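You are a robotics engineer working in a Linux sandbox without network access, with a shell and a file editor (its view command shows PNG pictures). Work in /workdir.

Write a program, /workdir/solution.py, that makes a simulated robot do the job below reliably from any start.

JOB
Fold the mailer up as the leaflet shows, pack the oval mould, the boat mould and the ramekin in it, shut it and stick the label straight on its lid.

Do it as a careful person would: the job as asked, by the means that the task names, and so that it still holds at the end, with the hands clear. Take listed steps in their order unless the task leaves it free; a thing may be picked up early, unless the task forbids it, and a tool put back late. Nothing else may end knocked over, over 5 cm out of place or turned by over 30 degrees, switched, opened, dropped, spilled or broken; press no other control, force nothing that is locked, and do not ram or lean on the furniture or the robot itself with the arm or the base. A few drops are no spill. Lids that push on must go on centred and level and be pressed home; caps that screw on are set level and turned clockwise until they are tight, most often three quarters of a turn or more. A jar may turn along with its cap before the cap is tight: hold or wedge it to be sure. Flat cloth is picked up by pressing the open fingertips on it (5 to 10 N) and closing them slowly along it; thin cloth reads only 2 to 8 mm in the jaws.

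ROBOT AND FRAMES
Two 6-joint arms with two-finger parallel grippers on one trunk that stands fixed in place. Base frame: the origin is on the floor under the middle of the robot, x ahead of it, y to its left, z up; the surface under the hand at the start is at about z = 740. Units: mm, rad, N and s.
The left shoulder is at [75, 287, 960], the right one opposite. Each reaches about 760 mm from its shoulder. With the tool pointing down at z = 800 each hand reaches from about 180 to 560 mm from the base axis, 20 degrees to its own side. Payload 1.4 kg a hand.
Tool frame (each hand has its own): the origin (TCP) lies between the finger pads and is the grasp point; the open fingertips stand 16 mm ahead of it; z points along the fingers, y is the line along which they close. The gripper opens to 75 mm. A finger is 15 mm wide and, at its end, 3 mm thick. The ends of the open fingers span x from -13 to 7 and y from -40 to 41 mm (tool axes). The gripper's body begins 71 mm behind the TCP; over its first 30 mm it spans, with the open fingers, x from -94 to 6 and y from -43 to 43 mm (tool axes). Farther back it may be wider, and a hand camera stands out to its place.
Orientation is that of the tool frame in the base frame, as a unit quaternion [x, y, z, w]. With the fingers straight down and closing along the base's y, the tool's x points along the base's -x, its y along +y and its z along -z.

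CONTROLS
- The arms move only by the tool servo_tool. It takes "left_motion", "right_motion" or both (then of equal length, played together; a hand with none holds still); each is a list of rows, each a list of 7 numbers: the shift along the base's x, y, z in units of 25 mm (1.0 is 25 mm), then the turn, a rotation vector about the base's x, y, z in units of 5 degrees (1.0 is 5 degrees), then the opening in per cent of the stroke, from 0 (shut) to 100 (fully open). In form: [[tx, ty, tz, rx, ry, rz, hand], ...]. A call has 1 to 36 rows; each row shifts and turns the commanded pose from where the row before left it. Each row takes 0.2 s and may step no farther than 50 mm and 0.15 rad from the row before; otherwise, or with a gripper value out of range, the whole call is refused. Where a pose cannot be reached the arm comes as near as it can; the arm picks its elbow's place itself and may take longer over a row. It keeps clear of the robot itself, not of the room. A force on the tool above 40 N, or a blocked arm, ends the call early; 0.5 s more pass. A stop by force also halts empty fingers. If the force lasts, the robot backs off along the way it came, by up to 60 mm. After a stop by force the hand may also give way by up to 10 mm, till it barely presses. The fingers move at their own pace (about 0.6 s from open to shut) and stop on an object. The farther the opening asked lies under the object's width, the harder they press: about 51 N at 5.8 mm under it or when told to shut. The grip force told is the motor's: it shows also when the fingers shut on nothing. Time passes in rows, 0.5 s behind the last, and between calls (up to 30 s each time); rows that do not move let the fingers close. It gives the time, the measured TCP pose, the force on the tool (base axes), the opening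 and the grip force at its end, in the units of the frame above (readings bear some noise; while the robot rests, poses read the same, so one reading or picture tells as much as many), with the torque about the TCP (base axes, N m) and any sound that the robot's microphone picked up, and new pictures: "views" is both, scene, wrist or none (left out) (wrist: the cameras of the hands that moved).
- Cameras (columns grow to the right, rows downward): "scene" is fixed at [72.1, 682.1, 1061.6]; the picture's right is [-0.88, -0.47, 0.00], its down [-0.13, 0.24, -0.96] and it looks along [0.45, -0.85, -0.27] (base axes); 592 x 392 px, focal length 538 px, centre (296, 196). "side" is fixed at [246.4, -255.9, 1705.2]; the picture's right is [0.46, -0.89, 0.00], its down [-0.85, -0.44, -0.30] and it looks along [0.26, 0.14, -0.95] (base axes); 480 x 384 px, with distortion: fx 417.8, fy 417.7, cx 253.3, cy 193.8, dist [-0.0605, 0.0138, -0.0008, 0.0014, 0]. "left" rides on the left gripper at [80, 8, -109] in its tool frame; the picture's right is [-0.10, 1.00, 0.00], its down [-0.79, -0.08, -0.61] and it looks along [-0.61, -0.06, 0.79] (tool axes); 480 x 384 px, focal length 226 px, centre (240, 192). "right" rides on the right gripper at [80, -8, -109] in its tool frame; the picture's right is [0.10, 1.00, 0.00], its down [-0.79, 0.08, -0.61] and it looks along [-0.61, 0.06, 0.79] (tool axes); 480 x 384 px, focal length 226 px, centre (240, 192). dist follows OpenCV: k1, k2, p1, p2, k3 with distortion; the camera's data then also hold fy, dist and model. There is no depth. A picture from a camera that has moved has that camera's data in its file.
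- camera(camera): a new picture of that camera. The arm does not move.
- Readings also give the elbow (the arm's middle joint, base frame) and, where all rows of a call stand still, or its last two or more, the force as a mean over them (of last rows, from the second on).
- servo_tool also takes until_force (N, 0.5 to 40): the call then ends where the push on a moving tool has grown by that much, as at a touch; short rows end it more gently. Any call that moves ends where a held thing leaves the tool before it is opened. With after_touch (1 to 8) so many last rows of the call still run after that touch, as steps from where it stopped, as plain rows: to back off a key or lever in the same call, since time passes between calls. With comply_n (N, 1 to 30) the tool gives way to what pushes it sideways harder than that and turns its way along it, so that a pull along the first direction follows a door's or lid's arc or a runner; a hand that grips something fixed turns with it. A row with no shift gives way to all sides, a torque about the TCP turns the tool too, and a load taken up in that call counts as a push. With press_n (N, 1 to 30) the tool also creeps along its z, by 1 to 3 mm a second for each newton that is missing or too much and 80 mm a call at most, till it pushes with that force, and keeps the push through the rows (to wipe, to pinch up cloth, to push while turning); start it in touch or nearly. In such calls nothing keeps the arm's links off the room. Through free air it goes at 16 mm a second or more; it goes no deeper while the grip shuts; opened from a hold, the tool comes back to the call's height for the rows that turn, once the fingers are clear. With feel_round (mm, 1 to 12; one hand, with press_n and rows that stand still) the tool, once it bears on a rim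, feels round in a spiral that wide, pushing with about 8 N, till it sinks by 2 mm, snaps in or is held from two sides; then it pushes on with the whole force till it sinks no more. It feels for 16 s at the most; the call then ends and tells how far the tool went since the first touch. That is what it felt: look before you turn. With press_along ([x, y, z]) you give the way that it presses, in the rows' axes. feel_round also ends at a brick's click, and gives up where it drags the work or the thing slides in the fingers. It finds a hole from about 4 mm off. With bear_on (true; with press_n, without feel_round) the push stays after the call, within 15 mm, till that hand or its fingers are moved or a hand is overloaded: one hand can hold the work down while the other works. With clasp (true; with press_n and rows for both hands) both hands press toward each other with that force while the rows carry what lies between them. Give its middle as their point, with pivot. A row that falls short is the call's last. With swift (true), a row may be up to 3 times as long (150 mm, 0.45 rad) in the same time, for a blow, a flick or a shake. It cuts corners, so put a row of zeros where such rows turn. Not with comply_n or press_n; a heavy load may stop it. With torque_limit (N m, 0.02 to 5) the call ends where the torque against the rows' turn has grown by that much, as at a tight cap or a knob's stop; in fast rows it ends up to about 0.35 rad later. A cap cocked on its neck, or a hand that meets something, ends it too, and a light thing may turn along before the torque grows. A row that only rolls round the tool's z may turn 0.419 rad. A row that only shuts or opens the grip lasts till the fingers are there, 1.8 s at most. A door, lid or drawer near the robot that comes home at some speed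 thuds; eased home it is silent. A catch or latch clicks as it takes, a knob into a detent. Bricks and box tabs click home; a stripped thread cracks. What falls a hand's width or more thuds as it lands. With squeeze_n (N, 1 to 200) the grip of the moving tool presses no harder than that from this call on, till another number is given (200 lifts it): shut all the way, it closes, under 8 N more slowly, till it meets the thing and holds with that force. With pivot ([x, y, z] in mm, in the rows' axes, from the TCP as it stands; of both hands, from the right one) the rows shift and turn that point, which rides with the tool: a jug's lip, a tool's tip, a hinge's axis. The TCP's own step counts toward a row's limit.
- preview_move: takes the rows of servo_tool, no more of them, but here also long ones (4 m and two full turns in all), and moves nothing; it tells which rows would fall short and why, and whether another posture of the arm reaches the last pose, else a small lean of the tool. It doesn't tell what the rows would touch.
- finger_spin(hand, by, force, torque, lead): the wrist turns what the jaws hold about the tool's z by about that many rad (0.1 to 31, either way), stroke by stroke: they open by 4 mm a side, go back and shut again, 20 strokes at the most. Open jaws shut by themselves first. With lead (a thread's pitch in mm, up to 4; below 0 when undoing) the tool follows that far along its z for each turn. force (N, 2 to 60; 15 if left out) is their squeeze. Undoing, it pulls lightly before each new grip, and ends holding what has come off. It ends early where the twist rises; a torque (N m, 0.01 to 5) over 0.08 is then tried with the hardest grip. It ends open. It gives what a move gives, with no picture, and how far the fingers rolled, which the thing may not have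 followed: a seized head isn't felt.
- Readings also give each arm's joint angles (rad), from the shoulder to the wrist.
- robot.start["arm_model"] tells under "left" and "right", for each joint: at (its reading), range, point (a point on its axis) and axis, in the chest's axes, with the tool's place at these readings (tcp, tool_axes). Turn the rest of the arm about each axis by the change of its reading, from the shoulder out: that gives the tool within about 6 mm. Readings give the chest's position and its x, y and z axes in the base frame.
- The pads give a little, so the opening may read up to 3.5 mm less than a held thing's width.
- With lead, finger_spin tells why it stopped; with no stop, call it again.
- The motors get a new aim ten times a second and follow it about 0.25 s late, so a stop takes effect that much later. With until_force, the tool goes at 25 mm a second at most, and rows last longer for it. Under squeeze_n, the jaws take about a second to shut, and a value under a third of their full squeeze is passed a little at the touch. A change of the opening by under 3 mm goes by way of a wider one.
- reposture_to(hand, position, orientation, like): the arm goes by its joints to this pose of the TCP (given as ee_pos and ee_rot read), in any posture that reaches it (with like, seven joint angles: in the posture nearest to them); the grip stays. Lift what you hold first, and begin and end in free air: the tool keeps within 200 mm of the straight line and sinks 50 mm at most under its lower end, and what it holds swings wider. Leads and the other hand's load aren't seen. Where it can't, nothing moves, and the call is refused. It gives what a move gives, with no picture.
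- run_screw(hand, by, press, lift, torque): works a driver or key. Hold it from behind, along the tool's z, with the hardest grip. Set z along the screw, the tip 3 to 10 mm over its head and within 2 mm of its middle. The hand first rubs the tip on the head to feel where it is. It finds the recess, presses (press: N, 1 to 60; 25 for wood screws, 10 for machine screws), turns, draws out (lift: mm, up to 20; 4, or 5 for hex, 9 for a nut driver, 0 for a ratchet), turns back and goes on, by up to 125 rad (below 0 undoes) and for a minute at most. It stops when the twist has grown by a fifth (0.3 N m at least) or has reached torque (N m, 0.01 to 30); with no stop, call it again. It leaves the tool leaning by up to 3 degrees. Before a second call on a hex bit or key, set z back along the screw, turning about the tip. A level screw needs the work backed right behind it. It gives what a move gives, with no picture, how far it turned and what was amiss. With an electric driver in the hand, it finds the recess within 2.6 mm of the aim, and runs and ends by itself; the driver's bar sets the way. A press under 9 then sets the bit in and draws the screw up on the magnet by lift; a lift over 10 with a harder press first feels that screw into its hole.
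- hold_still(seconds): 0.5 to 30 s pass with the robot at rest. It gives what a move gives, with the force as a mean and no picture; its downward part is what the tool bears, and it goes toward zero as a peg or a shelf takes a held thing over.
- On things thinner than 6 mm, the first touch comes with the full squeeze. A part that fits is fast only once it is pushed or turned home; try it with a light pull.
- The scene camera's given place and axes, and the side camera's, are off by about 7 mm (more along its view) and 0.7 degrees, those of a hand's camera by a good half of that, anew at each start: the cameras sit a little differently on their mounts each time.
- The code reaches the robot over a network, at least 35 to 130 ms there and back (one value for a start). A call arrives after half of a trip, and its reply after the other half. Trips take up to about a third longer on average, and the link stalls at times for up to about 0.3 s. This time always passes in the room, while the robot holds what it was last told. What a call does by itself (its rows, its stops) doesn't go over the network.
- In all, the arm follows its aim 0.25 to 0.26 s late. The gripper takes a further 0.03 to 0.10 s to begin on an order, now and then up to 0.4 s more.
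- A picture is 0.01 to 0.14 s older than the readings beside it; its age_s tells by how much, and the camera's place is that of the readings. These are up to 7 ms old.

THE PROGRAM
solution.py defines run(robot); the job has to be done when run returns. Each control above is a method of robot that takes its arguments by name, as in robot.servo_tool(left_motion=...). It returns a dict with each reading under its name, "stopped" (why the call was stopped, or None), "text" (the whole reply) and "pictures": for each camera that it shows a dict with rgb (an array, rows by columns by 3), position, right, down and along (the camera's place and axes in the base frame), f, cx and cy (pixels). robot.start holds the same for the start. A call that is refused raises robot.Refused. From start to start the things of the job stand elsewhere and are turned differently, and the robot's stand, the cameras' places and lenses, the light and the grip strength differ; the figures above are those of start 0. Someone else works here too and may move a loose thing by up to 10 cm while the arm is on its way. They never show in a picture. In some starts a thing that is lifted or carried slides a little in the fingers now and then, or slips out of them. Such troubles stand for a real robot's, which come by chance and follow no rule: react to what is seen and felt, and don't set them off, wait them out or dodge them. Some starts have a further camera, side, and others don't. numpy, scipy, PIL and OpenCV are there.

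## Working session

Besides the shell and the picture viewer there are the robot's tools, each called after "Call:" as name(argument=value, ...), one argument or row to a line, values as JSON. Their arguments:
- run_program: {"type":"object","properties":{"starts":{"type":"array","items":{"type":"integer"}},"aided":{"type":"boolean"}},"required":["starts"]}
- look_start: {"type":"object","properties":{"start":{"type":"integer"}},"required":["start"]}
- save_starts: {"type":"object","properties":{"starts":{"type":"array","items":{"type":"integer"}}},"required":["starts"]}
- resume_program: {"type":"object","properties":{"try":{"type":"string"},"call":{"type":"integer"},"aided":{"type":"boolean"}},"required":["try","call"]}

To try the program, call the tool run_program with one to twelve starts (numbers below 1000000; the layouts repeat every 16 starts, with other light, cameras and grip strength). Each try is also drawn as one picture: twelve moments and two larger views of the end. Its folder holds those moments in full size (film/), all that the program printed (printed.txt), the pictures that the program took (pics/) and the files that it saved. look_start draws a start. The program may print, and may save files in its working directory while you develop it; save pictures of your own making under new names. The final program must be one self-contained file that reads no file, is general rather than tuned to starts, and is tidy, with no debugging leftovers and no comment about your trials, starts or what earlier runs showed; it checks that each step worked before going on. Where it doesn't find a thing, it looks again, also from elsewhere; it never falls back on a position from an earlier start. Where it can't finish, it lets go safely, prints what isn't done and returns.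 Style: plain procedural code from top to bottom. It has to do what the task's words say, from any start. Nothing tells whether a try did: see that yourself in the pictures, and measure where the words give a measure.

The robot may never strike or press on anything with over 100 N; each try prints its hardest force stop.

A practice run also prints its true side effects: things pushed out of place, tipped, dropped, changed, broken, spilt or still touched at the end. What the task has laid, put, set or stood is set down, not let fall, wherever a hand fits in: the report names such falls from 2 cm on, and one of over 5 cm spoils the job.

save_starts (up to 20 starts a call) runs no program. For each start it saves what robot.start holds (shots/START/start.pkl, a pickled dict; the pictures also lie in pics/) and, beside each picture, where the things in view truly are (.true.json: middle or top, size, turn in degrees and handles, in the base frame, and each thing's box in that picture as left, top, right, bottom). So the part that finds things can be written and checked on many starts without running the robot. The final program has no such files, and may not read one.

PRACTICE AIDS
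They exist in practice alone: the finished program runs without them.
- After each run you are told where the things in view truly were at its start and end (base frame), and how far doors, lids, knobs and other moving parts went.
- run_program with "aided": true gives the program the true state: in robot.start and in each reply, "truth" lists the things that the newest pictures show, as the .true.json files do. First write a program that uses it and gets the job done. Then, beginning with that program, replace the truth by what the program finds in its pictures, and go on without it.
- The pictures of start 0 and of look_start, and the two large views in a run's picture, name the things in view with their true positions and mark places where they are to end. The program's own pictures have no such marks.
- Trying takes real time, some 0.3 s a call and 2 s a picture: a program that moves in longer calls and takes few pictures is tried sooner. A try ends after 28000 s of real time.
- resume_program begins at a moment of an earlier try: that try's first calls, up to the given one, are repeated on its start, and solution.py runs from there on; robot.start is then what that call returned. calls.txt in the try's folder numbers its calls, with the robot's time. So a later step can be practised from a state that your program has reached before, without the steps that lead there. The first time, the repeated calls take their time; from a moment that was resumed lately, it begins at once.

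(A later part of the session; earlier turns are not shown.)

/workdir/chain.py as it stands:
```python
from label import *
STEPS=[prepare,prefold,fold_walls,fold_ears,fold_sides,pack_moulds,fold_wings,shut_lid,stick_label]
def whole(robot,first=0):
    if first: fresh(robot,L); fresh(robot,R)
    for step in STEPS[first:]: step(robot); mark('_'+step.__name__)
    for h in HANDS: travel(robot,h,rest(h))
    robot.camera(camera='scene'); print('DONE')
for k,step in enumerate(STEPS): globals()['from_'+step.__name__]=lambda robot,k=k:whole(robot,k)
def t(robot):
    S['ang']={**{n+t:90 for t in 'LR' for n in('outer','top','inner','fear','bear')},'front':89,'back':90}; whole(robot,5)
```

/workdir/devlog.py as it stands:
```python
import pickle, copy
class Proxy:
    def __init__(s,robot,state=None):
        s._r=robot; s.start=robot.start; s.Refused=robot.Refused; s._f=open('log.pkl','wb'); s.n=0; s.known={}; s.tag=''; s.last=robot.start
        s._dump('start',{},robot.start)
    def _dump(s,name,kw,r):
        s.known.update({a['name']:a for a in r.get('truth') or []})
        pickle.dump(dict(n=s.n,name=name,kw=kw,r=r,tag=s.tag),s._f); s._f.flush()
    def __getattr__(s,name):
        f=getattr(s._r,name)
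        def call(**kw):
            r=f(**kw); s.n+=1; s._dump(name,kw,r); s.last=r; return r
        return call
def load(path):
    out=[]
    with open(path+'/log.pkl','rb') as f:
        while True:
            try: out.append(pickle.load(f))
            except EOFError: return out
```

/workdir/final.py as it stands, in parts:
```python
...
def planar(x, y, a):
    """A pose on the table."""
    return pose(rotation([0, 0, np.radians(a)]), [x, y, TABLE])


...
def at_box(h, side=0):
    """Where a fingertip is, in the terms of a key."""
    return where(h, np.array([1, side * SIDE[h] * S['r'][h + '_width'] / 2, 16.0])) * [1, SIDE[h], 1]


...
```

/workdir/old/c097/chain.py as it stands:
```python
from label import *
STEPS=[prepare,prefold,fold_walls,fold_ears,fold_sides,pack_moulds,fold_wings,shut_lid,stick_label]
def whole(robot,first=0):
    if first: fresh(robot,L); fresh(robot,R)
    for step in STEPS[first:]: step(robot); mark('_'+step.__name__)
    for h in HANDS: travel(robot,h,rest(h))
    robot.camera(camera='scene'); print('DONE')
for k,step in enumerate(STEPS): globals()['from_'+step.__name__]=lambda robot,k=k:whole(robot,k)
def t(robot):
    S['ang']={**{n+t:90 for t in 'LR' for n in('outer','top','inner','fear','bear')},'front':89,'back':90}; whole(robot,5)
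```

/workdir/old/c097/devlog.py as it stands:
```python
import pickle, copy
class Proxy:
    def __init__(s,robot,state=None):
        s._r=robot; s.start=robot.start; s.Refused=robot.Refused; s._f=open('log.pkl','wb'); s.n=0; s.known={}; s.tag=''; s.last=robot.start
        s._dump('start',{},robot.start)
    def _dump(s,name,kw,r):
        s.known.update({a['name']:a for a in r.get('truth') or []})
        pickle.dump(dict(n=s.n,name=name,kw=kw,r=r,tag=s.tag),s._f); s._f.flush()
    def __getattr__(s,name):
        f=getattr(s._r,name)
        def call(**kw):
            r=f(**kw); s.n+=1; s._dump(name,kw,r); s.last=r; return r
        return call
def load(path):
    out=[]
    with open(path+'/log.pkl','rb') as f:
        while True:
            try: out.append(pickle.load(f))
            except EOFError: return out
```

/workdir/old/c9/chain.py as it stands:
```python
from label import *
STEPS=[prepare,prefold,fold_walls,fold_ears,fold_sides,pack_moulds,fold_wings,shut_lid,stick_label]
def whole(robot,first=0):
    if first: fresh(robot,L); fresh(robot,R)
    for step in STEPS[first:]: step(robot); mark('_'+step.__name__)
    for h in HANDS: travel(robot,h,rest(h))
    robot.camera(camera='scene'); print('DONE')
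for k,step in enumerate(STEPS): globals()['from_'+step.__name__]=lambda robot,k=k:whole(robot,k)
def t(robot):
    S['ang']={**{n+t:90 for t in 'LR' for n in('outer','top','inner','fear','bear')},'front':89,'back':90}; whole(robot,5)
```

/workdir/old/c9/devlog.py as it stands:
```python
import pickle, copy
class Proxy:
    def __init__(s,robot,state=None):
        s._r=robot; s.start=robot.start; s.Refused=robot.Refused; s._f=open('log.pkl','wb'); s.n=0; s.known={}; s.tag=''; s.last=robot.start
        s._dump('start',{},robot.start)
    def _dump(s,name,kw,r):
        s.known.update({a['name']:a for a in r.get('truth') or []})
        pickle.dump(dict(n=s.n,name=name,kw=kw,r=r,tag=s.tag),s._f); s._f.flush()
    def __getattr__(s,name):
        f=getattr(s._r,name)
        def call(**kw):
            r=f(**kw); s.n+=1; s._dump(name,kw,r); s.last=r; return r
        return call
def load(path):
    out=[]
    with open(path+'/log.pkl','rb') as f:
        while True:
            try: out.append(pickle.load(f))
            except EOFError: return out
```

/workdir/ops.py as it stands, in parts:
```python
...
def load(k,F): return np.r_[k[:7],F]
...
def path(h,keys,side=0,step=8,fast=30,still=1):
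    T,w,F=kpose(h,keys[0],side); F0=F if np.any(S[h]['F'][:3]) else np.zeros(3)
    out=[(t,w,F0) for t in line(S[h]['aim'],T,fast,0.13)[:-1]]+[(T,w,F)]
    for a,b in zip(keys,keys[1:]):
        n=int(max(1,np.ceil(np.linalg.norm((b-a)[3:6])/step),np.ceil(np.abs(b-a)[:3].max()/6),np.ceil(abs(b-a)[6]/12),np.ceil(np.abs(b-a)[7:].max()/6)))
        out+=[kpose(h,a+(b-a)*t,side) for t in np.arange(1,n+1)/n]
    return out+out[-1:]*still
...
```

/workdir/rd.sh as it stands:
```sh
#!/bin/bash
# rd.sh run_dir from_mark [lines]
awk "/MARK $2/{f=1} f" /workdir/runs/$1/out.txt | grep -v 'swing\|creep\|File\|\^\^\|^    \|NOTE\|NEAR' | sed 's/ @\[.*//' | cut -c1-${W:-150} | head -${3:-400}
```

```bash
cd /workdir && W=190 ./rd.sh 104_start53 flap 48; for d in runs/104_*; do echo $d $(grep -h "trim" $d/out.txt | cut -c1-60) '|' $(grep -h " over \[" $d/out.txt | tail -1 | cut -c1-40) '|' $(grep -h " end \[" $d/out.txt | tail -1 | cut -c1-38) '|' $(grep -h " label \[" $d/out.txt | cut -c1-40) $(grep REPORT $d/out.txt | cut -c1-40); done
```

```text
563 MARK flap
567 at [ 91.8 -10.8 134.8] [ 17.4 -10.9 135.3] 74.4 flap=58.3 lid=-5.3 back=84.1 [-8.  92.  54.6] lid=-5
568 on [ 49.4 -10.  131.1] [-24.7 -10.  139.5] 74.6 flap=58.2 lid=0.9 back~84.1 [-8.  92.1 54.6] lid=1
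569 tip [ 21.4 -12.  137.4] [ 28.9  -9.7 128.9] N 1.5 lag 3.5 lid=17
570 tip [ -2.8 -12.  123.3] [ 11.   -9.8 124. ] N 1.9 lag 10.8 lid=31
571 tip [ -2.8 -12.  123.3] [ -5.5 -10.8 121. ] N 3.1 lag -3.5 lid=42
571 2.5 [ -5.5 -10.8 121. ] [-76.4 -10.4 144.5] 74.7 flap=58.2 lid=41.9 back~84.1 [-8.1 92.  54.7] 
572 (array([ -2.8, -12. , 123.3]), array([0., 0., 0.])) [-13.  -10.7 124. ] [-58.1 -10.6 140.5] 48.0 flap=58.0 lid=44.0 back~84.1 [-8.4 92.1 54. ] lid=44
573 (array([ -2.8, -12. , 123.3]), array([ 0.9,  0. , -0.2])) [ -5.9 -12.3 123.4] [-51.4 -12.3 138.5] 48.0 flap=57.9 lid=41.1 back~84.1 [-8.4 92.  54. ] lid=41
574 (array([ -2.8, -12. , 123.3]), array([ 1.1,  0. , -0.2])) [ -8.  -10.1 115.6] [-55.9 -10.1 121.9] 48.3 flap=68.2 lid=44.8 back~84.1 [-9.1 91.2 54.3] flap=68 lid=45
575 (array([ -2.8, -12. , 123.3]), array([1.3, 0. , 1.1])) [ -7.3 -10.7 116.6] [-55.2 -10.8 122.7] 48.3 flap=69.3 lid=43.8 back~84.1 [-9.1 91.2 54.3] 
576 (array([ -2.8, -12. , 123.3]), array([1.5, 0. , 2.2])) [ -5.1 -12.1 120.1] [-53.1 -12.2 125.9] 48.3 flap=71.8 lid=40.8 back~84.1 [-9.1 91.2 54.3] flap=72 lid=41
577 (array([ -2.1, -12. , 120.3]), array([1.5, 0. , 2.8])) [ -2.3 -18.4 124.1] [-48.3 -18.1 120.6] 46.2 flap=83.3 lid=40.9 back~84.1 [-9.1 91.2 54.3] flap=83
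578 (array([ -2.1, -12. , 120.3]), array([1.8, 0. , 2.1])) [ -2.6 -17.  124.1] [-48.6 -16.7 120.5] 46.2 flap=84.2 lid=40.9 back~84.1 [-9.1 91.2 54.3] 
579 (array([ -2.1, -12. , 120.3]), array([2.1, 0. , 1.3])) [ -2.2 -16.  123. ] [-48.2 -15.7 119.4] 46.2 flap=85.4 lid=40.9 back~84.1 [-9.1 91.2 54.3] flap=85
580 (array([ -2.1, -12. , 116.3]), array([2.3, 0. , 0.8])) [ -1.4 -10.  113.5] [-43.8 -10.2 102.6] 43.8 flap=107.1 lid=44.8 back~84.1 [-8.4 90.9 54.7] flap=107 lid=45
581 (array([ -1.8, -12. , 110.5]), array([1.9, 0. , 1.4])) [  2.3 -10.  110.4] [-35.1 -10.4  94.5] 40.7 flap=124.4 lid=41.4 back~84.1 [-8.4 90.9 54.7] flap=124 lid=41
582 (array([ -1.8, -12. , 110.5]), array([1.2, 0. , 1.9])) [  0.8 -12.  110.8] [-36.8 -12.2  94.9] 40.8 flap=124.1 lid=41.4 back~84.1 [-8.4 90.9 54.7] 
583 (array([ -2.8, -12. , 104.6]), array([0.9, 0. , 2.2])) [  2.  -12.  110.7] [-29.9 -12.4  91.9] 37.1 flap=132.7 lid=40.4 back~84.1 [-7.9 91.6 54.7] flap=133
584 (array([ -2.8, -12. , 104.6]), array([0.7, 0. , 1.7])) [  1.8 -12.7 110.9] [-30.6 -13.   91.8] 37.6 flap=132.4 lid=40.7 back~84.1 [-7.9 91.6 54.7] 
585 (array([ -2.8, -12. , 104.6]), array([0.6, 0. , 1.2])) [  0.6 -12.7 109.5] [-31.6 -12.8  90.6] 37.3 flap=132.2 lid=41.2 back~84.1 [-7.9 91.6 54.7] 
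586 (array([ -7.9, -12. ,  97.5]), array([0.6, 0. , 0.7])) [ -2.9 -12.6 104. ] [-32.2 -13.2  81.4] 37.1 flap=134.3 lid=47.2 back~84.1 [-7.9 91.6 54.7] flap=134 lid=47
587 (array([ -7.9, -12. ,  97.5]), array([0.4, 0. , 0.3])) [ -2.8 -12.9 104.1] [-32.8 -13.4  81.1] 37.8 flap=133.7 lid=47.6 back~84.1 [-7.9 91.6 54.7] 
588 (array([ -7.9, -12. ,  97.5]), array([ 0.2,  0. , -0.1])) [ -4.5 -13.1 102.2] [-34.6 -13.2  79.3] 37.9 flap=133.2 lid=48.6 back~84.1 [-7.9 91.6 54.7] 
589 (array([-13.8, -12. ,  89.1]), array([ 0.1,  0. , -0.5])) [-10.1 -12.5  94.8] [-36.2 -12.9  68.9] 36.8 flap=133.2 lid=58.3 back~84.1 [-8.1 91.4 55. ] lid=58
590 (array([-13.8, -12. ,  89.1]), array([-0.1,  0. , -0.9])) [-10.7 -11.6  91.2] [-41.6 -11.6  62. ] 42.5 flap=126.4 lid=61.8 back~84.1 [-8.  91.4 54.3] flap=126 lid=62
591 (array([-13.8, -12. ,  89.1]), array([-0.6,  0. , -0.7])) [-11.9 -12.   90.2] [-40.2 -12.   63.3] 39.0 flap=129.1 lid=63.2 back~84.1 [-8.4 91.5 54.2] flap=129
592 [-12.7 -12.   83.3] [-27.9  -7.5  71.2] [-72.3  -6.6  62.3] 45.3 flap=93.9 lid=84.2 back~84.1 [-8.4 91.5 54.2] flap=94 lid=84
593 [-15.2 -12.   75.1] [-35.3  -5.   64. ] [-83.   -5.   74.5] 48.8 flap=88.9 lid=90.5 back~84.1 [-8.4 91.5 54.2] flap=89 lid=90
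594 [-19.  -12.   56.8] [-35.   -5.5  60.9] [-80.5  -6.2  76.9] 48.3 flap=88.1 lid=91.4 back~84.1 [-8.  91.4 54.3] 
595 left [-11.9 127.6 166.6] [-51.4 128.1 160.1] 40.0 flap=92.1 lid=86.7 back=91.3 [-8.4 91.5 54.2] back=91 flap=92 lid=87
601 obs right 0.59 moved [-8.3 -3.7] -4.6 err [-1.7 -4.3] 0.3  lid=87 flap=84 wingL=91 wingR=90 back=86
602 MARK shut
602 MARK _shut_lid
610 refit [-2.  -0.7  2.4] 0.25620612858528463
620 taken [  93.1 -328.3  136. ] yaw -24 40 [852.0, 900.0] tip [  70.8 -312.2  158. ] [-27.5 193.3 130.7] [385. -40.]
622 MARK label
626 obs left 0.54 moved [0.1 7.3] -0.0 err [-1.6  3. ] 0.3 
633 over [  4.6 -22.7  93. ] yaw 0 40 [809.0, 857.0] tip [-18.4 -18.8 116.1] [ 39.3 130.  143.5] [385. -40.]
636 trim [5.1 1.4] -0.4800258470809994
639 laid [  3.6 -22.8  67. ] yaw 0 1 [800.0, 815.0] tip [-29.6 -18.5  73.4] [ 37.9  38.4 173.8] [383. -41.]
643 out [  0.6 -23.   60. ] yaw 1 3 [798.0, 801.0] tip [-53.9 -18.7  73.8] [ 25.1 -17.6  59.4] [383. -41.]
654 end [  0.6 -23.   62. ] yaw 0 0 [801.0, 803.0] tip [ -35.  -183.2  193.9] [ 39.   38.7 171.7] [380. -38.]
655 label [-1.6  0.7] -0.5578540859059076
655 MARK _stick_label
655 REPORT The mailer is folded, packed, shut and labelled.
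657 MARK end
657 END real 1927 cpu 111 sim 1228.7
runs/104_start44 758 trim [ 3.8 -0.2] 0.14957663566427234 | 755 over [ 7. -18.7 94. ] yaw 1 41 [8 | 780 end [ 0.2 -22. 59. ] yaw -1 3 [ | 781 label [-2.3 -3. ] -0.991417615325242 781 REPORT The mailer is folded, packed,
runs/104_start45 672 trim [2.5 0.6] 0.9436346145592136 | 669 over [ 0.4 -21. 96. ] yaw 1 40 [8 | 693 end [ -4.6 -25.1 59. ] yaw -1 3 [ | 694 label [-0.6 -3.7] -0.742451895313558 694 REPORT The mailer is folded, packed,
runs/104_start46 698 trim [ 7. -0.1] 0.575158422452636 | 695 over [ 9.7 -18.2 87. ] yaw 1 39 [8 | 719 end [ 1. -22. 59.] yaw 1 3 [797. | 720 label [ 2.8 -2.1] 0.1496185049457427 720 REPORT The mailer is folded, packed,
runs/104_start47 697 trim [ 6.6 -0.1] 0.7592707101561763 | 694 over [ 8.8 -14.6 87. ] yaw 1 40 [8 | 720 end [ 2.3 -17.9 59. ] yaw 0 3 [7 | 721 label [ 0.2 -2. ] -0.719358827735974 721 REPORT The mailer is folded, packed,
runs/104_start48 649 trim [2.7 2.3] 0.9527075532490111 | 646 over [ 4.7 -19.1 91. ] yaw 1 41 [8 | 669 end [ 0.6 -22. 59. ] yaw 0 3 [7 | 670 label [ 1.5 -1.4] -0.776475967386964 670 REPORT The mailer is folded, packed,
runs/104_start49 | 492 ramekin over [11.2 4.4 82. ] yaw -7 | 519 ramekin end [15.6 -7.8 14. ] yaw - | 750 REPORT Stopped: out of reach. Not do
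runs/104_start50 641 trim [ 6.8 -3.2] 1.1934561873560903 | 638 over [ 5.2 -22.8 92. ] yaw 1 41 [8 | 658 end [ -1.8 -22.1 59. ] yaw 0 3 [7 | 659 label [-0.3 -1.1] 0.4340125228130399 659 REPORT The mailer is folded, packed,
runs/104_start51 690 trim [-0.6 -0.1] 0.7734155409677756 | 687 over [ 2.3 -20. 96. ] yaw 1 41 [8 | 712 end [ -1.6 -23. 59. ] yaw -1 3 [ | 713 label [-4.5 -3.2] -1.397902569767113 713 REPORT The mailer is folded, packed,
runs/104_start52 726 trim [12.5 -2.5] 0.2917225990268817 | 723 over [ 12.7 -18.9 91. ] yaw -1 40 [ | 747 end [ 0.7 -19.1 59. ] yaw -1 3 [ | 748 label [ 0.6 -4. ] 0.3415921549131319 748 REPORT The mailer is folded, packed,
runs/104_start53 636 trim [5.1 1.4] -0.4800258470809994 | 633 over [ 4.6 -22.7 93. ] yaw 0 40 [8 | 654 end [ 0.6 -23. 62. ] yaw 0 0 [8 | 655 label [-1.6 0.7] -0.557854085905907 655 REPORT The mailer is folded, packed,
runs/104_start54 656 trim [1.5 0.4] 0.5807781201308609 | 653 over [ 5.2 -22.2 92. ] yaw 0 41 [8 | 677 end [ 1.2 -24.1 59. ] yaw -1 3 [ | 678 label [ 0.6 -4.8] -1.591366099641515 678 REPORT The mailer is folded, packed,
runs/104_start55 674 trim [ 6.1 -2.2] 0.9327371415592053 | 671 over [ 6.6 -20.1 93. ] yaw 2 40 [8 | 692 end [ 1. -23. 59.] yaw 1 3 [797. | 693 label [ 0.2 -3.9] -0.249398194211447 693 REPORT The mailer is folded, packed,
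```

```bash
cd /workdir && cat t11.py && cat > t30.py <<'EOF'
import sys,pickle,devlog
from chain import *
import dev
run,n0,n1=sys.argv[1],int(sys.argv[2]),int(sys.argv[3])
S.update(pickle.load(open(f'runs/{run}/mark_strip.pkl','rb'))[1]); known={}
for e in devlog.load('runs/'+run):
    r=e['r']; known.update({a['name']:a for a in r.get('truth') or []})
    if n0<=e['n']<=n1:
        for h in HANDS: S[h]['q']=six(r,h)
        S['r']=r; a=known['mailer']; S['box']=S['G']@planar(a['centre'][0],a['centre'][1],a['yaw']+90)
        print(e['n'],e['name'][:5],[k[0] for k in e['kw'] if 'motion' in k],a['centre'],a['yaw'],a['tilt'],'L',at_box(L,-1),r['left_width'],r['left_ft_force'],np.degrees(six(r,L)).round(1),known['mailer lid']['now'])
EOF
python3 t30.py 104_start49 590 628; for d in runs/103_* runs/104_*; do echo $d $(grep -h " felt \| strip \[" $d/out.txt | head -3 | sed 's/^[0-9]* //; s/\] [a-zA-Z].*/]/; s/ *@.*//' | tr '\n' ' ') peak $(awk '/MARK flap/{f=1} /left \[/{f=0} f' $d/out.txt | grep -o " flap=[0-9]*\.[0-9]" | cut -d= -f2 | sort -n | tail -1); done
```

```text
import devlog,sys,numpy as np,dev
np.set_printoptions(precision=1,suppress=True,linewidth=200)
L=devlog.load('runs/'+sys.argv[1]); h=sys.argv[2]; names=sys.argv[5:]
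for e in L[int(sys.argv[3]):int(sys.argv[4])+1]:
    r=e['r']; t={dev.short(a['name']):a.get('now',a.get('centre')) for a in r.get('truth') or []}
    print(e['n'],e['name'][:5],len(e['kw'].get(h+'_motion',[])),r.get(h+'_ee_pos'),r.get(h+'_ft_force'),r.get(h+'_width'),r.get(h+'_grip_force'),(r.get('stopped') or '')[:40],*[f'{n}={t[n]}' for n in names if n in t])
590 servo ['l'] [398.0, 13.0, 741.0] -88.0 0 L [-0.8 88.2 70.2] 23.0 [1.6, 0.8, 2.4] [  9.7  33.1 116.7  11.8  50.8  25.1] 1.2
591 servo ['l'] [398.0, 13.0, 741.0] -88.0 0 L [-2.4 88.5 68.7] 23.0 [1.4, 1.1, 2.8] [  9.7  33.1 117.2  11.3  50.8  25.1] 1.2
592 servo ['l'] [398.0, 13.0, 741.0] -88.0 0 L [-1.8 86.5 69.6] 23.0 [-6.0, 2.7, 1.7] [ 10.1  33.2 116.4  12.3  51.2  25.1] 1.2
593 servo ['l'] [399.0, 7.0, 741.0] -87.0 0 L [-2.5 72.9 69.7] 23.0 [-5.8, 1.0, 0.9] [ 13.   33.5 116.4   9.5  52.2  28.7] 1.1
594 servo ['l'] [399.0, 2.0, 741.0] -86.0 0 L [-3.2 90.1 57.7] 8.8 [0.5, 0.3, 11.5] [ 11.9  34.5 116.9   9.5  51.2  26.8] 1.1
595 servo ['l'] [399.0, 2.0, 742.0] -86.0 0 L [-10.5  91.2  53. ] 9.6 [0.4, 1.0, 24.8] [ 11.7  35.3 117.4   9.9  50.2  26.7] 1.1
596 servo ['r'] [399.0, 2.0, 742.0] -86.0 0 L [-10.3  92.   52.2] 9.6 [0.0, 0.8, 25.4] [ 11.6  35.4 117.4   9.9  50.2  26.7] 1.1
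597 servo ['r'] [399.0, 1.0, 742.0] -86.0 0 L [-10.4  92.8  52.5] 9.6 [-0.1, 1.3, 24.1] [ 11.6  35.4 117.4   9.9  50.1  26.7] 1.1
598 hold_ [] [399.0, 1.0, 742.0] -86.0 0 L [-10.4  92.8  52.5] 9.6 [-0.2, 1.2, 25.2] [ 11.6  35.4 117.4   9.9  50.1  26.7] 1.1
runs/103_start32 felt [ 3.3 80.5 56.2] strip [ 5. 81. 62.6] strip [-0.1 83.3 55.3] [0.4, 3.3, 25.3] peak 127.5
runs/103_start33 felt [-1.6 80.9 54.3] strip [ 0.5 81.8 61.9] strip [-5. 84.3 55.1] [-2.5, 4.3, 27.9] peak 131.3
runs/103_start34 peak
runs/103_start35 felt [ 2.9 79.9 57. ] strip [ 4.1 81.8 60.2] strip [ 2.2 83. 55.7] [-3.9, 5.0, 25.2] peak 128.0
runs/103_start36 felt [ 3.2 78.6 48.1] strip [-22.6 103. 12.7] felt [ 5.1 79.5 52.8] peak 119.2
runs/103_start37 felt [-0.1 81.7 55.8] strip [ 1. 81.6 60.8] strip [-4.5 83.3 53.4] [-0.4, 0.8, 24.6] peak 130.4
runs/103_start38 felt [ 1.5 80.2 56.8] strip [ 2.1 82. 60.1] strip [ 0.8 83.3 56.6] [-2.5, 1.3, 22.8] peak 125.7
runs/103_start39 felt [-1.8 81.2 53.8] strip [-1.3 82.2 61.3] strip [-4.2 82.5 56.2] [-1.4, 0.1, 26.9] peak 169.8
runs/103_start40 felt [ 2. 79.2 58.6] strip [ 3.4 82.7 60.1] strip [-1.3 85.4 53. ] [1.3, 2.5, 25.4] peak 129.8
runs/103_start41 felt [ 4.3 81. 59. ] strip [ 6.6 83.6 59.8] strip [ 2.3 85.7 54.5] [2.1, 2.6, 25.0] peak 128.6
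runs/103_start42 felt [-0.8 79.8 56.4] strip [ 1.8 81.4 60.5] strip [-3. 83. 53.8] [-0.4, 2.5, 26.1] peak 128.0
runs/103_start43 felt [ 2.1 79.5 57.7] strip [ 2.3 82.6 58.9] strip [-1.9 85.3 53.2] [2.2, 2.6, 25.2] peak 125.0
runs/104_start44 felt [ 3.8 81.3 55.1] strip [ 1.9 81.6 61.2] strip [-2. 82.9 56.6] [1.0, -1.3, 23.2] peak 128.7
runs/104_start45 felt [ 0.1 82.3 53.2] strip [-0.9 81. 61. ] strip [-3.9 81.7 56.8] [-0.1, -1.1, 24.4] peak 123.4
runs/104_start46 felt [-0.3 82.2 52.8] strip [ 0.1 80.3 61.2] strip [-3. 80.7 57.5] [-0.6, -0.5, 25.7] peak 122.9
runs/104_start47 felt [-0.1 82.1 54.2] strip [-1.5 80.8 59.5] strip [-2.6 81.4 55.8] [1.0, -0.9, 21.9] peak 130.0
runs/104_start48 felt [ 0.7 80.5 54.7] strip [ 1.6 79.7 64. ] strip [-3.2 80. 59.2] [0.9, -0.6, 24.3] peak 129.6
runs/104_start49 felt [-0.7 81. 53.7] strip [-3.5 84.3 58.1] strip [-10.7 85.2 53.4] [0.4, 1.0, 24.8] peak 88.0
runs/104_start50 felt [ 2.9 82.6 55.5] strip [-0.2 81.8 60.2] strip [-3.6 82.1 54.3] [-0.7, 0.0, 24.6] peak 130.7
runs/104_start51 felt [ 3.3 79.6 58. ] strip [ 2.6 86.2 59.4] strip [-2.9 86.9 53.5] [0.3, 0.4, 25.4] peak 124.0
runs/104_start52 felt [ 3.1 80.9 56.2] strip [-2.8 83.3 60. ] strip [-8.2 83.7 56.1] [0.4, 0.3, 24.1] peak 119.1
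runs/104_start53 felt [-0.2 82.1 55.2] strip [-4.5 83.3 58.9] strip [-8.5 84.1 54.7] [-1.8, -1.1, 24.4] peak 134.3
runs/104_start54 felt [ 2.5 79.3 57.9] strip [ 2.9 82.1 61.7] strip [-2.3 83.4 54.5] [-1.1, -0.1, 24.5] peak 125.6
runs/104_start55 felt [-1. 81.3 54.1] strip [-3.5 81.1 60.7] strip [-5.4 81.3 57.9] [0.4, -0.4, 24.7] peak 123.0Traceback (most recent call last):
  File "/workdir/t30.py", line 9, in <module>
    for h in HANDS: S[h]['q']=six(r,h)
                              ~~~^^^^^
  File "/workdir/kin.py", line 36, in six
    def six(r,h): return np.delete(np.array(r[h+'_joint angles']),2)
                                            ~^^^^^^^^^^^^^^^^^^^
KeyError: 'left_joint angles'
```

```bash
cd /workdir && cat > near.sh <<'EOF'
#!/bin/bash
# counts of repeated attempts per start
for d in /workdir/runs/${1}_*; do f=$d/out.txt; echo "$(basename $d) blank $(grep -c ' blank \[' $f) lift $(grep -c ' pinch \[.*front' $f) front $(awk '/MARK _prefold/{f=1} /MARK front/{f=0} f' $f | grep -c ' off ') back $(grep -c ' by \[' $f) grip $(grep -c ' grip \[' $f) ear $(grep -c ' ear 90' $f) raise $(grep -c ' rolled' $f) down $(awk '/MARK _fold_ears/{f=1} /MARK _fold_sides/{f=0} f' $f | grep -c ' down \[') tries $(grep -c "^[0-9]* (.*[0-9]) \[.*\[.*\] .*top" $f) pick $(grep -c 'pick 35' $f) park $(grep -c ' park ' $f) top $(grep -c ' top \[' $f) wing $(grep -c ' flat ' $f) felt $(grep -c ' felt' $f) twist $(grep -c '(-35, 114)' $f) lab $(grep -c 'refit' $f) minobs $(grep -h ' obs ' $f | awk '{print $4}' | sort -n | head -1)"; done
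EOF
chmod +x near.sh; ./near.sh 104; grep -B3 -A3 "STOP.*force" runs/104_start5[12]/out.txt | sed 's/ @\[.*//' | cut -c18-170; grep -h NEAR runs/104_*/out.txt | sed 's/^[0-9]* //' | sort | uniq -c | sort -rn | head -20; grep -h NOTE runs/104_*/out.txt | cut -c1-150
```

```text
104_start44 blank 4 lift 1 front 2 back 1 grip 4 ear 4 raise 2 down 2 tries 4 pick 5 park 2 top 2 wing 2 felt 1 twist 1 lab 1 minobs 0.54
104_start45 blank 2 lift 1 front 1 back 1 grip 4 ear 4 raise 2 down 2 tries 3 pick 5 park 2 top 2 wing 2 felt 1 twist 1 lab 1 minobs 0.55
104_start46 blank 2 lift 1 front 1 back 1 grip 4 ear 4 raise 2 down 2 tries 4 pick 7 park 4 top 2 wing 2 felt 1 twist 1 lab 1 minobs 0.55
104_start47 blank 3 lift 1 front 1 back 1 grip 5 ear 4 raise 2 down 2 tries 3 pick 5 park 2 top 2 wing 2 felt 1 twist 1 lab 1 minobs 0.54
104_start48 blank 2 lift 1 front 1 back 1 grip 4 ear 4 raise 2 down 2 tries 4 pick 5 park 2 top 2 wing 2 felt 1 twist 1 lab 1 minobs 0.55
104_start49 blank 2 lift 1 front 1 back 1 grip 4 ear 4 raise 2 down 2 tries 4 pick 5 park 2 top 2 wing 2 felt 5 twist 1 lab 0 minobs 0.53
104_start50 blank 2 lift 1 front 1 back 1 grip 4 ear 4 raise 2 down 2 tries 3 pick 4 park 1 top 2 wing 2 felt 1 twist 1 lab 1 minobs 0.53
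104_start51 blank 3 lift 1 front 1 back 1 grip 4 ear 4 raise 2 down 2 tries 5 pick 5 park 2 top 2 wing 2 felt 1 twist 1 lab 1 minobs 0.47
104_start52 blank 2 lift 1 front 1 back 1 grip 4 ear 4 raise 2 down 2 tries 4 pick 5 park 2 top 2 wing 2 felt 2 twist 1 lab 1 minobs 0.53
104_start53 blank 2 lift 1 front 1 back 1 grip 5 ear 4 raise 2 down 2 tries 2 pick 4 park 1 top 2 wing 2 felt 1 twist 1 lab 1 minobs 0.54
104_start54 blank 2 lift 1 front 1 back 1 grip 4 ear 4 raise 2 down 2 tries 3 pick 6 park 3 top 2 wing 2 felt 1 twist 1 lab 1 minobs 0.57
104_start55 blank 2 lift 1 front 1 back 1 grip 4 ear 4 raise 2 down 2 tries 4 pick 5 park 2 top 2 wing 2 felt 1 twist 1 lab 1 minobs 0.56
out.txt-643 (array([ -1.8, -12. , 110.5]), array([1.8, 0. , 1. ])) [ -5.3 -10.6 108.2] [-42.8 -10.7  93.4] 40.3 flap=106.1 lid=52.0 back~83.6 [-2.8 94.4 
out.txt-644 (array([ -1.8, -12. , 110.5]), array([2.2, 0. , 1.1])) [ -4.7 -10.4 108.5] [-42.1 -10.6  93.6] 40.3 flap=106.5 lid=52.0 back~83.6 [-2.8 94.4 
out.txt-645 (array([ -2.8, -12. , 104.6]), array([2.4, 0. , 1.1])) [ -3.5 -10.2 104.9] [-36.2 -10.6  87. ] 37.2 flap=119.0 lid=54.5 back~83.6 [-2.8 94.4 
out.txt:646 STOP stopped in row 4 (left hand): the force on the tool passed its limit at 40 N (the readings
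out.txt-647 (array([ -7.9, -12. ,  97.5]), array([2.4, 0. , 1.1])) [ -3.6 -10.5 103. ] [-33.2 -11.2  80.3] 37.3 flap=124.0 lid=55.6 back~83.6 [-14.5 120.
out.txt-648 (array([ -7.9, -12. ,  97.5]), array([2.2, 0. , 0.8])) [ -3.5 -11.  102.4] [-33.3 -11.8  79.7] 37.5 flap=123.3 lid=56.0 back~83.6 [-14.4 120.
out.txt-649 (array([ -7.9, -12. ,  97.5]), array([1.8, 0. , 0.5])) [ -3.1 -10.3 101.7] [-33. -11.  79.] 37.5 flap=123.2 lid=56.0 back~83.6 [-14.9 120.7  

out.txt-144 more 127 r 44 N 4.5 [-8.2, 3.8, 3.0] front=127
out.txt-145 more 134 r 45 N 4.5 [-10.4, 4.7, 4.2] Lfear=-2 Rfear=-2 front=135
out.txt-146 more 138 r 46 N 4.5 [-10.5, 4.7, 8.3] Lfear=-9 Rfear=-9 front=139
out.txt:147 STOP stopped in row 3 (right hand): the force on the tool passed its limit at 40 N (the reading
out.txt-148 more 140 r 46 N 4.5 [-1.3, 1.3, 3.6] Lfear=-12 Rfear=-12
out.txt-149 more 142 r 46 N 7.5 [-8.1, 4.1, 11.3] Lfear=-18 Rfear=-18 front=143
out.txt-150 more 145 r 47 N 10.5 [-10.6, 4.8, 13.7] Lfear=-27 Rfear=-27 front=147
     20 NEAR right {'feeder': -3}
     11 NEAR left {'stand': 5}
     10 NEAR right {'feeder': -2}
      9 NEAR right {'stand': -1}
      6 NEAR right {'stand': 3}
      6 NEAR right {'feeder': -4}
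      2 NEAR right {'stand': 4}
      2 NEAR right {'feeder': 5}
      2 NEAR right {'feeder': -1}
      1 NEAR right {'wall': 0}
      1 NEAR right {'leaflet': 5}
      1 NEAR right {'leaflet': 4}
      1 NEAR right {'leaflet': 2}
      1 NEAR right {'leaflet': 1}
      1 NEAR right {'leaflet': -7}
      1 NEAR right {'leaflet': -3}
      1 NEAR right {'leaflet': -2}
      1 NEAR right {'feeder': 4}
      1 NEAR right {'feeder': -6}
371 NOTE right row 2 (row 2: the arm would meet the robot's body; short by 6.0 mm and 0.0 rad)
116 NOTE left row 10 (row 10: the arm would meet the other arm; short by 4.0 mm and 0.0 rad)
117 NOTE left row 1 (row 1: the arm would meet the other arm; short by 9.0 mm and 0.0 rad)
118 NOTE left row 1 (row 1: the arm would meet the other arm; short by 22.0 mm and 0.017 rad)
119 NOTE left row 1 (row 1: the arm would meet the other arm; short by 24.0 mm and 0.0 rad)
120 NOTE left row 1 (row 1: the arm would meet the other arm; short by 24.0 mm and 0.017 rad)
125 NOTE left row 10 (row 10: the arm would meet the other arm; short by 3.0 mm and 0.0 rad)
126 NOTE left row 1 (row 1: the arm would meet the other arm; short by 10.0 mm and 0.017 rad)
```

```bash
cd /workdir && awk '/MARK straight/{f=1} /MARK front/{f=0} f' runs/104_start52/out.txt | grep -v swing | cut -c1-170; echo; awk '/MARK _prefold/{f=1} /MARK front/{f=0} f' runs/104_start44/out.txt | grep -v swing | cut -c1-170; grep -h "blank \[\|drag" runs/104_start44/out.txt
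```

```text
105 MARK straight
116 NOTE left row 10 (row 10: the arm would meet the other arm; short by 4.0 mm and 0.0 rad)
117 NOTE left row 1 (row 1: the arm would meet the other arm; short by 9.0 mm and 0.0 rad)
118 NOTE left row 1 (row 1: the arm would meet the other arm; short by 22.0 mm and 0.017 rad)
119 NOTE left row 1 (row 1: the arm would meet the other arm; short by 24.0 mm and 0.0 rad)
119 up [-98.7  27.   41.8] front=5.4 back=15.2 lid=0.3 back=15 front=5 @[369.0, 6.0, 755.0] 5 t15
120 NOTE left row 1 (row 1: the arm would meet the other arm; short by 24.0 mm and 0.017 rad)
124 touch [-103.5   27.4   -5.7] front=1.0 back=2.0 lid=0.3 back=2 front=1 @[367.0, 5.0, 743.0] 5 t2
125 NOTE left row 10 (row 10: the arm would meet the other arm; short by 3.0 mm and 0.0 rad)
126 NOTE left row 1 (row 1: the arm would meet the other arm; short by 10.0 mm and 0.017 rad)
127 on [-73.2  25.5  80.7] front=6.0 back=33.4 lid=0.5 back=33 front=6 @[376.0, 6.0, 771.0] 5 t34
128 pinch [ -5.5  25.4 124.7] 2.4 front=7.8 back=63.7 lid=0.5 back=64 front=8 @[396.0, 8.0, 788.0] 5 t64
130 down [-56.2  19.4  38.7] front=65.9 back~58.4 lid~0.5 front=66 @[378.0, 2.0, 744.0] 5 t2
131 MARK pre
131 MARK _prefold
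135 obs right 0.82 moved [-2.8  0.5] 0.0 err [-1.7  0.6] -0.7  front=68 back=27
143 more 119 r 45 N 4.5 [-6.6, 2.8, 4.2] back=28 front=118 @[384.0, 8.0, 741.0] 2 t0
144 more 127 r 44 N 4.5 [-8.2, 3.8, 3.0] front=127 @[384.0, 8.0, 741.0] 2 t0
145 more 134 r 45 N 4.5 [-10.4, 4.7, 4.2] Lfear=-2 Rfear=-2 front=135 @[384.0, 8.0, 741.0] 2 t0
146 more 138 r 46 N 4.5 [-10.5, 4.7, 8.3] Lfear=-9 Rfear=-9 front=139 @[385.0, 8.0, 741.0] 1 t0
147 STOP stopped in row 3 (right hand): the force on the tool passed its limit at 40 N (the reading
148 more 140 r 46 N 4.5 [-1.3, 1.3, 3.6] Lfear=-12 Rfear=-12 @[386.0, 8.0, 741.0] 1 t0
149 more 142 r 46 N 7.5 [-8.1, 4.1, 11.3] Lfear=-18 Rfear=-18 front=143 @[386.0, 8.0, 741.0] 1 t0
150 more 145 r 47 N 10.5 [-10.6, 4.8, 13.7] Lfear=-27 Rfear=-27 front=147 @[386.0, 8.0, 741.0] 1 t0
151 more 147 r 48 N 13.5 [-11.4, 2.7, 17.2] Lfear=-39 Rfear=-39 front=150 @[386.0, 8.0, 741.0] 1 t0
152 more 154 r 47 N 16.5 [-9.3, 1.3, 17.2] Lfear=-74 Rfear=-74 front=160 @[386.0, 8.0, 741.0] 1 t0
153 more 155 r 47 N 16.5 [-10.5, 3.0, 22.7] Lfear=-78 Rfear=-78 @[387.0, 8.0, 741.0] 1 t0
154 more 155 r 47 N 19.5 [-10.9, 4.5, 25.6]  @[387.0, 8.0, 741.0] 1 t0
155 more 156 r 45 N 22.5 [-12.0, 3.9, 28.1]  @[387.0, 8.0, 741.0] 1 t0
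156 more 157 r 44 N 24 [-12.7, 2.7, 28.6]  @[387.0, 8.0, 741.0] 1 t0
157 off Lfear=-44 Rfear=-44 front=81 @[387.0, 8.0, 741.0] 1 t0
161 obs left 0.77 moved [1.4 2. ] -1.2 err [-3.3  1.6] -0.9  front=75 fearL=-43 fearR=-39

177 MARK _prefold
181 obs right 0.81 moved [ -2.7 -12.1] 0.4 err [-1.7 -0.3] 0.4  front=68 back=24
189 more 111 r 40 N 4.5 [-9.2, 3.8, 3.9] back=25 front=107 @[397.0, -27.0, 741.0] -2 t0
190 more 114 r 42 N 7.5 [-2.7, -3.1, -1.7]  @[397.0, -26.0, 741.0] -2 t0
191 more 136 r 65 N 10.5 [-7.1, 3.7, 3.6] Lfear=-2 Rfear=-2 front=135 @[399.0, -26.0, 741.0] -3 t0
192 off front=70 @[399.0, -26.0, 741.0] -3 t0
196 obs left 0.68 moved [3.3 4.4] -1.5 err [-1.5  3. ] -0.1  front=94 fearL=-38 fearR=-34 front~94
202 more 115 r 46 N 2.7 [-7.3, 3.0, 3.2] front=114 @[399.0, -26.0, 741.0] -3 t0
203 more 119 r 46 N 2.7 [-7.5, 4.8, 3.6] front=118 @[399.0, -26.0, 741.0] -3 t0
204 more 121 r 46 N 2.7 [-6.4, 2.6, 3.8] front=121 @[399.0, -26.0, 741.0] -3 t0
205 more 126 r 45 N 5.7 [-7.6, 2.7, 3.2] front=127 @[399.0, -26.0, 741.0] -3 t0
206 more 132 r 47 N 5.7 [-7.5, 3.6, 4.2] front=134 @[399.0, -26.0, 741.0] -3 t0
207 more 135 r 46 N 5.7 [-9.5, 3.6, 6.4] Lfear=-4 Rfear=-4 front=136 @[399.0, -26.0, 741.0] -4 t0
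208 more 137 r 47 N 8.7 [-9.5, 4.1, 9.4] Lfear=-9 Rfear=-9 front=139 @[400.0, -26.0, 741.0] -4 t0
209 more 139 r 46 N 11.7 [-10.1, 3.1, 9.5] Lfear=-15 Rfear=-15 front=142 @[400.0, -25.0, 741.0] -4 t0
210 more 140 r 47 N 14.7 [-10.7, 3.6, 12.1] Lfear=-19 Rfear=-19 @[401.0, -25.0, 741.0] -4 t0
211 more 142 r 46 N 17.7 [-11.1, 2.8, 13.1] Lfear=-25 Rfear=-25 front=146 @[401.0, -25.0, 741.0] -4 t0
212 more 144 r 47 N 20.7 [-12.0, 3.7, 17.2] Lfear=-35 Rfear=-35 front=149 @[401.0, -25.0, 741.0] -4 t0
213 more 151 r 45 N 23.7 [-10.5, 0.7, 16.6] Lfear=-71 Rfear=-71 front=160 @[401.0, -25.0, 741.0] -4 t0
214 more 153 r 44 N 23.7 [-12.5, 1.8, 21.8] Lfear=-77 Rfear=-77 @[401.0, -25.0, 741.0] -4 t0
215 more 154 r 45 N 24 [-11.9, 3.4, 22.9] front=161 @[401.0, -25.0, 741.0] -4 t0
216 more 154 r 45 N 24 [-12.4, 2.2, 24.0] Lfear=-79 Rfear=-79 @[401.0, -25.0, 741.0] -4 t0
217 more 154 r 45 N 24 [-12.1, 3.8, 22.8]  @[401.0, -25.0, 741.0] -4 t0
218 off Lfear=-43 Rfear=-43 front=81 @[401.0, -25.0, 741.0] -4 t0
222 obs left 0.74 moved [1.8 0.9] -1.2 err [-1.7  2.8] -0.3  front=76 fearL=-43 fearR=-39
95 blank [61.  29.4] 31.7
104 drag [-3.4  2.1 -0. ] [-9.2  3.2 -0. ] [-0.  -2.7  0. ] [-2.9 -1.   0. ]
105 drag [-2.7  2.3 -0. ] [-4.5  3.6 -0. ] [-0.3 -2.5  0. ] [-3.7 -0.8  0. ]
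106 drag [-3.1  2.5 -0. ] [-4.1  3.4 -0. ] [-0.5 -2.3  0. ] [-4.2 -0.4  0. ]
107 drag [-3.1  2.5 -0. ] [-4.1  3.4 -0. ] [-0.7 -2.1  0. ] [-4.7  0.   0. ]
112 blank [28.3 -2.3] 12.9
122 drag [-2.9  2.2 -0. ] [-0.8  1.1 -0. ] [-1.   1.9  0. ] [-3. -0.  0.]
123 drag [-1.8  1.7 -0. ] [-0.1  1.5 -0. ] [-1.2  2.   0. ] [-3.1  0.1  0. ]
128 blank [16.4 -1.6] 8.5
138 drag [-1.1  1.4 -0. ] [-7.7 -0.1 -0. ] [0.3 1.6 0. ] [-2.9  0.   0. ]
139 drag [-1.1  1.4 -0. ] [-4.5  0.1 -0. ] [0.3 1.7 0. ] [-3.5  0.   0. ]
140 drag [-0.7  1.2 -0. ] [-3.6  0.4 -0. ] [0.2 1.8 0. ] [-3.9  0.   0. ]
141 drag [-0.6  1.5 -0. ] [-3.2  0.6 -0. ] [0.1 1.9 0. ] [-4.2  0.1  0. ]
146 blank [11.9 -1.4] 6.4
153 drag [-0.7  0.8 -0. ] [-10.2   1.2  -0. ] [0.7 1.3 0. ] [-2.8  0.1  0. ]
154 drag [-1.   0.9 -0. ] [-8.3  0.6 -0. ] [0.6 1.4 0. ] [-3.7  0.2  0. ]
155 drag [-0.7  1.2 -0. ] [-8.3  0.6 -0. ] [0.5 1.4 0. ] [-4.3  0.2  0. ]
156 drag [-0.7  1.2 -0. ] [-6.3  1.1 -0. ] [0.5 1.6 0. ] [-5.   0.3  0. ]
```

```bash
cd /workdir && for d in runs/103_* runs/104_*; do echo $(basename $d) $(grep -h " blank \[" $d/out.txt | sed 's/^[0-9]* blank//' | tr '\n' '>') ; done; python3 - <<'EOF'
import pickle,sys
sys.path.insert(0,'/workdir')
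from chain import *
import devlog
S.update(pickle.load(open('runs/104_start44/mark_clear.pkl','rb'))[1]); known={}
print(S['first'][:2,3],{n:B[:2,3] for n,B in S['moulds'].items()},S['edge'])
for e in devlog.load('runs/104_start44'):
    r=e['r']; known.update({a['name']:a for a in r.get('truth') or []})
    if 'left_joint angles' in r and (100<=e['n']<=108 or 118<=e['n']<=124 or 135<=e['n']<=142):
        for h in HANDS: S[h]['q']=six(r,h)
        a=known['mailer']; print(e['n'],a['centre'],a['yaw'],*[f"{h[0]} {tip(h).round()} {r[h+'_ft_force']}" for h in HANDS])
EOF
```

```text
103_start32 [ 9.3 -43.2] -25.7> [ 1.7 -3.9] -4.7> [-0.4 -2.4] -3.3> [ 0.3 -1.9] -3.2>
103_start33 [ 60.3 -11.4] -5.1> [ 0.3 -0.6] -1.2>
103_start34 [-29. 86.] -18.9> [-1.9 2.9] -2.8> [-2.5 2.5] -2.9> [-2. 3.] -2.8> [-2. 3.4] -2.7>
103_start35 [ 26.2 -47.9] -33.8> [6.6 3.4] -5.1> [3.4 0.4] -2.8> [4. 1.5] -2.8>
103_start36 [71.4 -8.6] 18.8> [10.7 -0.7] 7.7> [ 6.6 -1.2] 5.6> [ 5.7 -1. ] 4.9>
103_start37 [ 12.5 -75. ] 4.1> [-0.2 -5.6] 0.9>
103_start38 [ 16.3 -12.5] -3.8> [ 4. -2.6] -0.9>
103_start39 [ 67.9 -42.1] -4.1> [4.2 0.5] 0.8>
103_start40 [ -49.7 -100.8] -0.1> [-3.3 -3.1] 0.4> [-3.2 -2.3] 0.5>
103_start41 [ 43.4 -147.8] 34.8> [-10.4 3.5] 2.1> [-1. -0.6] -0.2>
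103_start42 [92.6 -1.4] -11.1> [-1.1 0.8] -1.9>
103_start43 [ 43.9 -35.1] -1.8> [ 3.7 -3. ] 0.0>
104_start44 [61. 29.4] 31.7> [28.3 -2.3] 12.9> [16.4 -1.6] 8.5> [11.9 -1.4] 6.4>
104_start45 [ 7.7 26.9] 8.5> [1.3 6.7] 2.4>
104_start46 [ 69.9 -62. ] 5.5> [ 2.2 -0.3] 1.7>
104_start47 [ -8.2 -73.3] 34.1> [-5.6 -1.2] 5.0> [-1.9 -0.9] 3.0>
104_start48 [ 48.5 -44.5] -25.8> [5.4 2. ] -2.7>
104_start49 [60.9 -9.7] -4.8> [6.6 0.3] -1.2>
104_start50 [ 8.2 85.3] -19.0> [0.5 3.9] -3.3>
104_start51 [ 64. -47.2] -33.7> [8.9 7.3] -5.9> [2.8 3.3] -2.8>
104_start52 [72.1 -7.8] 18.7> [ 4.3 -1.9] 3.9>
104_start53 [ 49. -76.5] 3.8> [ 1.7 -0.6] 2.0>
104_start54 [ 54. -14.9] -3.8> [ 4.6 -0.5] 0.1>
104_start55 [ 69.4 -38.6] -3.8> [ 2.8 -2.6] 0.5>
[368.   0.] {'ramekin': array([566.7, 309. ]), 'boat': array([382., 268.]), 'oval': array([ 394., -308.])} 296.87008166471134
100 [437.0, 12.0, 742.0] -60.0 l [368. 128. 751.] [1.1, -0.9, 1.9] r [486. -69. 750.] [-5.8, -2.2, 0.5]
101 [437.0, 12.0, 742.0] -60.0 l [368. 128. 751.] [0.2, -0.7, 2.3] r [487. -68. 751.] [-6.8, -2.9, 0.6]
102 [437.0, 12.0, 742.0] -60.0 l [368. 128. 751.] [0.5, -1.1, 2.8] r [489. -68. 753.] [-6.7, -3.2, 0.2]
103 [437.0, 12.0, 741.0] -60.0 l [369. 127. 745.] [-0.1, 0.1, 11.6] r [486. -69. 741.] [-0.7, -0.3, 8.6]
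104 [405.0, -17.0, 741.0] -78.0 l [372. 108. 746.] [-4.8, 5.2, 10.1] r [ 358. -122.  745.] [7.4, 0.8, 4.4]
105 [404.0, -18.0, 741.0] -79.0 l [371. 107. 745.] [-3.9, 5.5, 10.1] r [ 354. -122.  745.] [6.7, -0.3, 5.4]
106 [404.0, -18.0, 741.0] -79.0 l [371. 107. 746.] [-4.6, 5.7, 10.8] r [ 353. -122.  745.] [4.2, -0.3, 4.8]
107 [403.0, -18.0, 741.0] -79.0 l [371. 107. 746.] [-3.9, 4.7, 10.3] r [ 353. -122.  745.] [5.8, -0.6, 4.4]
108 [403.0, -18.0, 742.0] -79.0 l [371. 110. 805.] [-0.6, 1.3, -4.4] r [ 355. -121.  805.] [0.3, 0.2, -2.7]
118 [403.0, -18.0, 742.0] -79.0 l [370. 110. 752.] [4.5, -1.5, -1.3] r [ 421. -115.  751.] [5.7, 0.7, -1.8]
119 [403.0, -18.0, 742.0] -79.0 l [370. 110. 752.] [4.2, -1.6, -2.1] r [ 420. -114.  751.] [6.1, 1.6, -2.2]
120 [403.0, -18.0, 742.0] -79.0 l [371. 110. 752.] [5.2, -1.9, -1.9] r [ 425. -110.  756.] [1.0, -1.0, -4.5]
121 [403.0, -18.0, 741.0] -79.0 l [373. 108. 745.] [0.9, 1.9, 12.2] r [ 420. -117.  743.] [-0.4, 0.6, 10.5]
122 [391.0, -18.0, 741.0] -84.0 l [371. 113. 746.] [5.0, -4.4, 5.8] r [ 361. -115.  745.] [6.9, 0.5, 3.7]
123 [391.0, -18.0, 741.0] -84.0 l [370. 114. 746.] [2.6, -4.4, 6.3] r [ 360. -116.  745.] [7.0, 0.9, 2.9]
124 [391.0, -18.0, 742.0] -84.0 l [371. 113. 804.] [-0.9, -0.6, -3.7] r [ 363. -112.  809.] [1.3, -0.7, -4.0]
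135 [391.0, -18.0, 742.0] -84.0 l [367. 112. 753.] [3.8, -2.4, -1.3] r [ 402. -114.  755.] [4.3, 1.7, -3.3]
136 [391.0, -18.0, 742.0] -84.0 l [367. 112. 753.] [4.2, -2.3, -1.4] r [ 400. -115.  753.] [5.2, 1.7, -1.8]
137 [391.0, -18.0, 741.0] -84.0 l [369. 112. 745.] [-0.4, -0.3, 10.7] r [ 400. -114.  744.] [0.8, -1.5, 9.4]
138 [387.0, -17.0, 741.0] -86.0 l [370. 115. 746.] [3.1, -5.0, 7.4] r [ 371. -114.  745.] [7.7, -0.4, 3.2]
139 [387.0, -17.0, 741.0] -86.0 l [370. 115. 746.] [3.2, -3.3, 7.4] r [ 367. -114.  745.] [6.3, 0.8, 4.3]
140 [387.0, -17.0, 741.0] -86.0 l [369. 115. 746.] [3.2, -4.8, 7.3] r [ 367. -115.  744.] [6.7, 0.5, 5.2]
141 [387.0, -17.0, 741.0] -86.0 l [369. 114. 746.] [0.9, -4.4, 6.6] r [ 366. -115.  744.] [5.0, -0.1, 4.4]
142 [387.0, -17.0, 742.0] -86.0 l [367. 115. 801.] [-0.5, -0.6, -4.4] r [ 363. -114.  806.] [0.7, -0.9, -3.2]
```

```bash
cd /workdir && cat > t31.py <<'EOF'
import sys,glob,devlog,numpy as np
for run in sorted(glob.glob(f'runs/{sys.argv[1]}_*')):
    last={}; out=[]
    for e in devlog.load(run):
        r=e['r']
        for a in r.get('truth') or []:
            if a['name'] in('mailer','oval mould','boat mould','ramekin','label','label feeder'):
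                c=np.array(a['centre']); p=last.get(a['name'])
                if 'left_ee_pos' in r:
                    near=min(np.linalg.norm(c-r[h+'_ee_pos']) for h in('left','right'))
                    if p is not None and np.linalg.norm(c-p[0])>15 and near>(230 if a['name']=='mailer' else 70) and p[2]>70: out.append(f"{a['name']} {p[1]}-{e['n']} {(c-p[0]).round()} d{near:.0f}")
                    last[a['name']]=(c,e['n'],near)
    print(run[5:],'; '.join(out)[:330])
EOF
python3 t31.py 104
```

```text
104_start44 
104_start45 
104_start46 
104_start47 
104_start48 
104_start49 oval mould 636-637 [-4.  4. 18.] d101; ramekin 636-637 [-16.   1.  10.] d107; oval mould 638-639 [ -2. -24. -16.] d118; boat mould 685-686 [18.  3.  0.] d123
104_start50 
104_start51 
104_start52 oval mould 626-627 [-19.  -1.   0.] d83; boat mould 626-627 [-17.  -2.   0.] d99; ramekin 626-627 [-17.   0.   0.] d92; oval mould 627-628 [-16.  -5.   0.] d80; ramekin 627-628 [-15.  -5.   0.] d88
104_start53 
104_start54 
104_start55 
```

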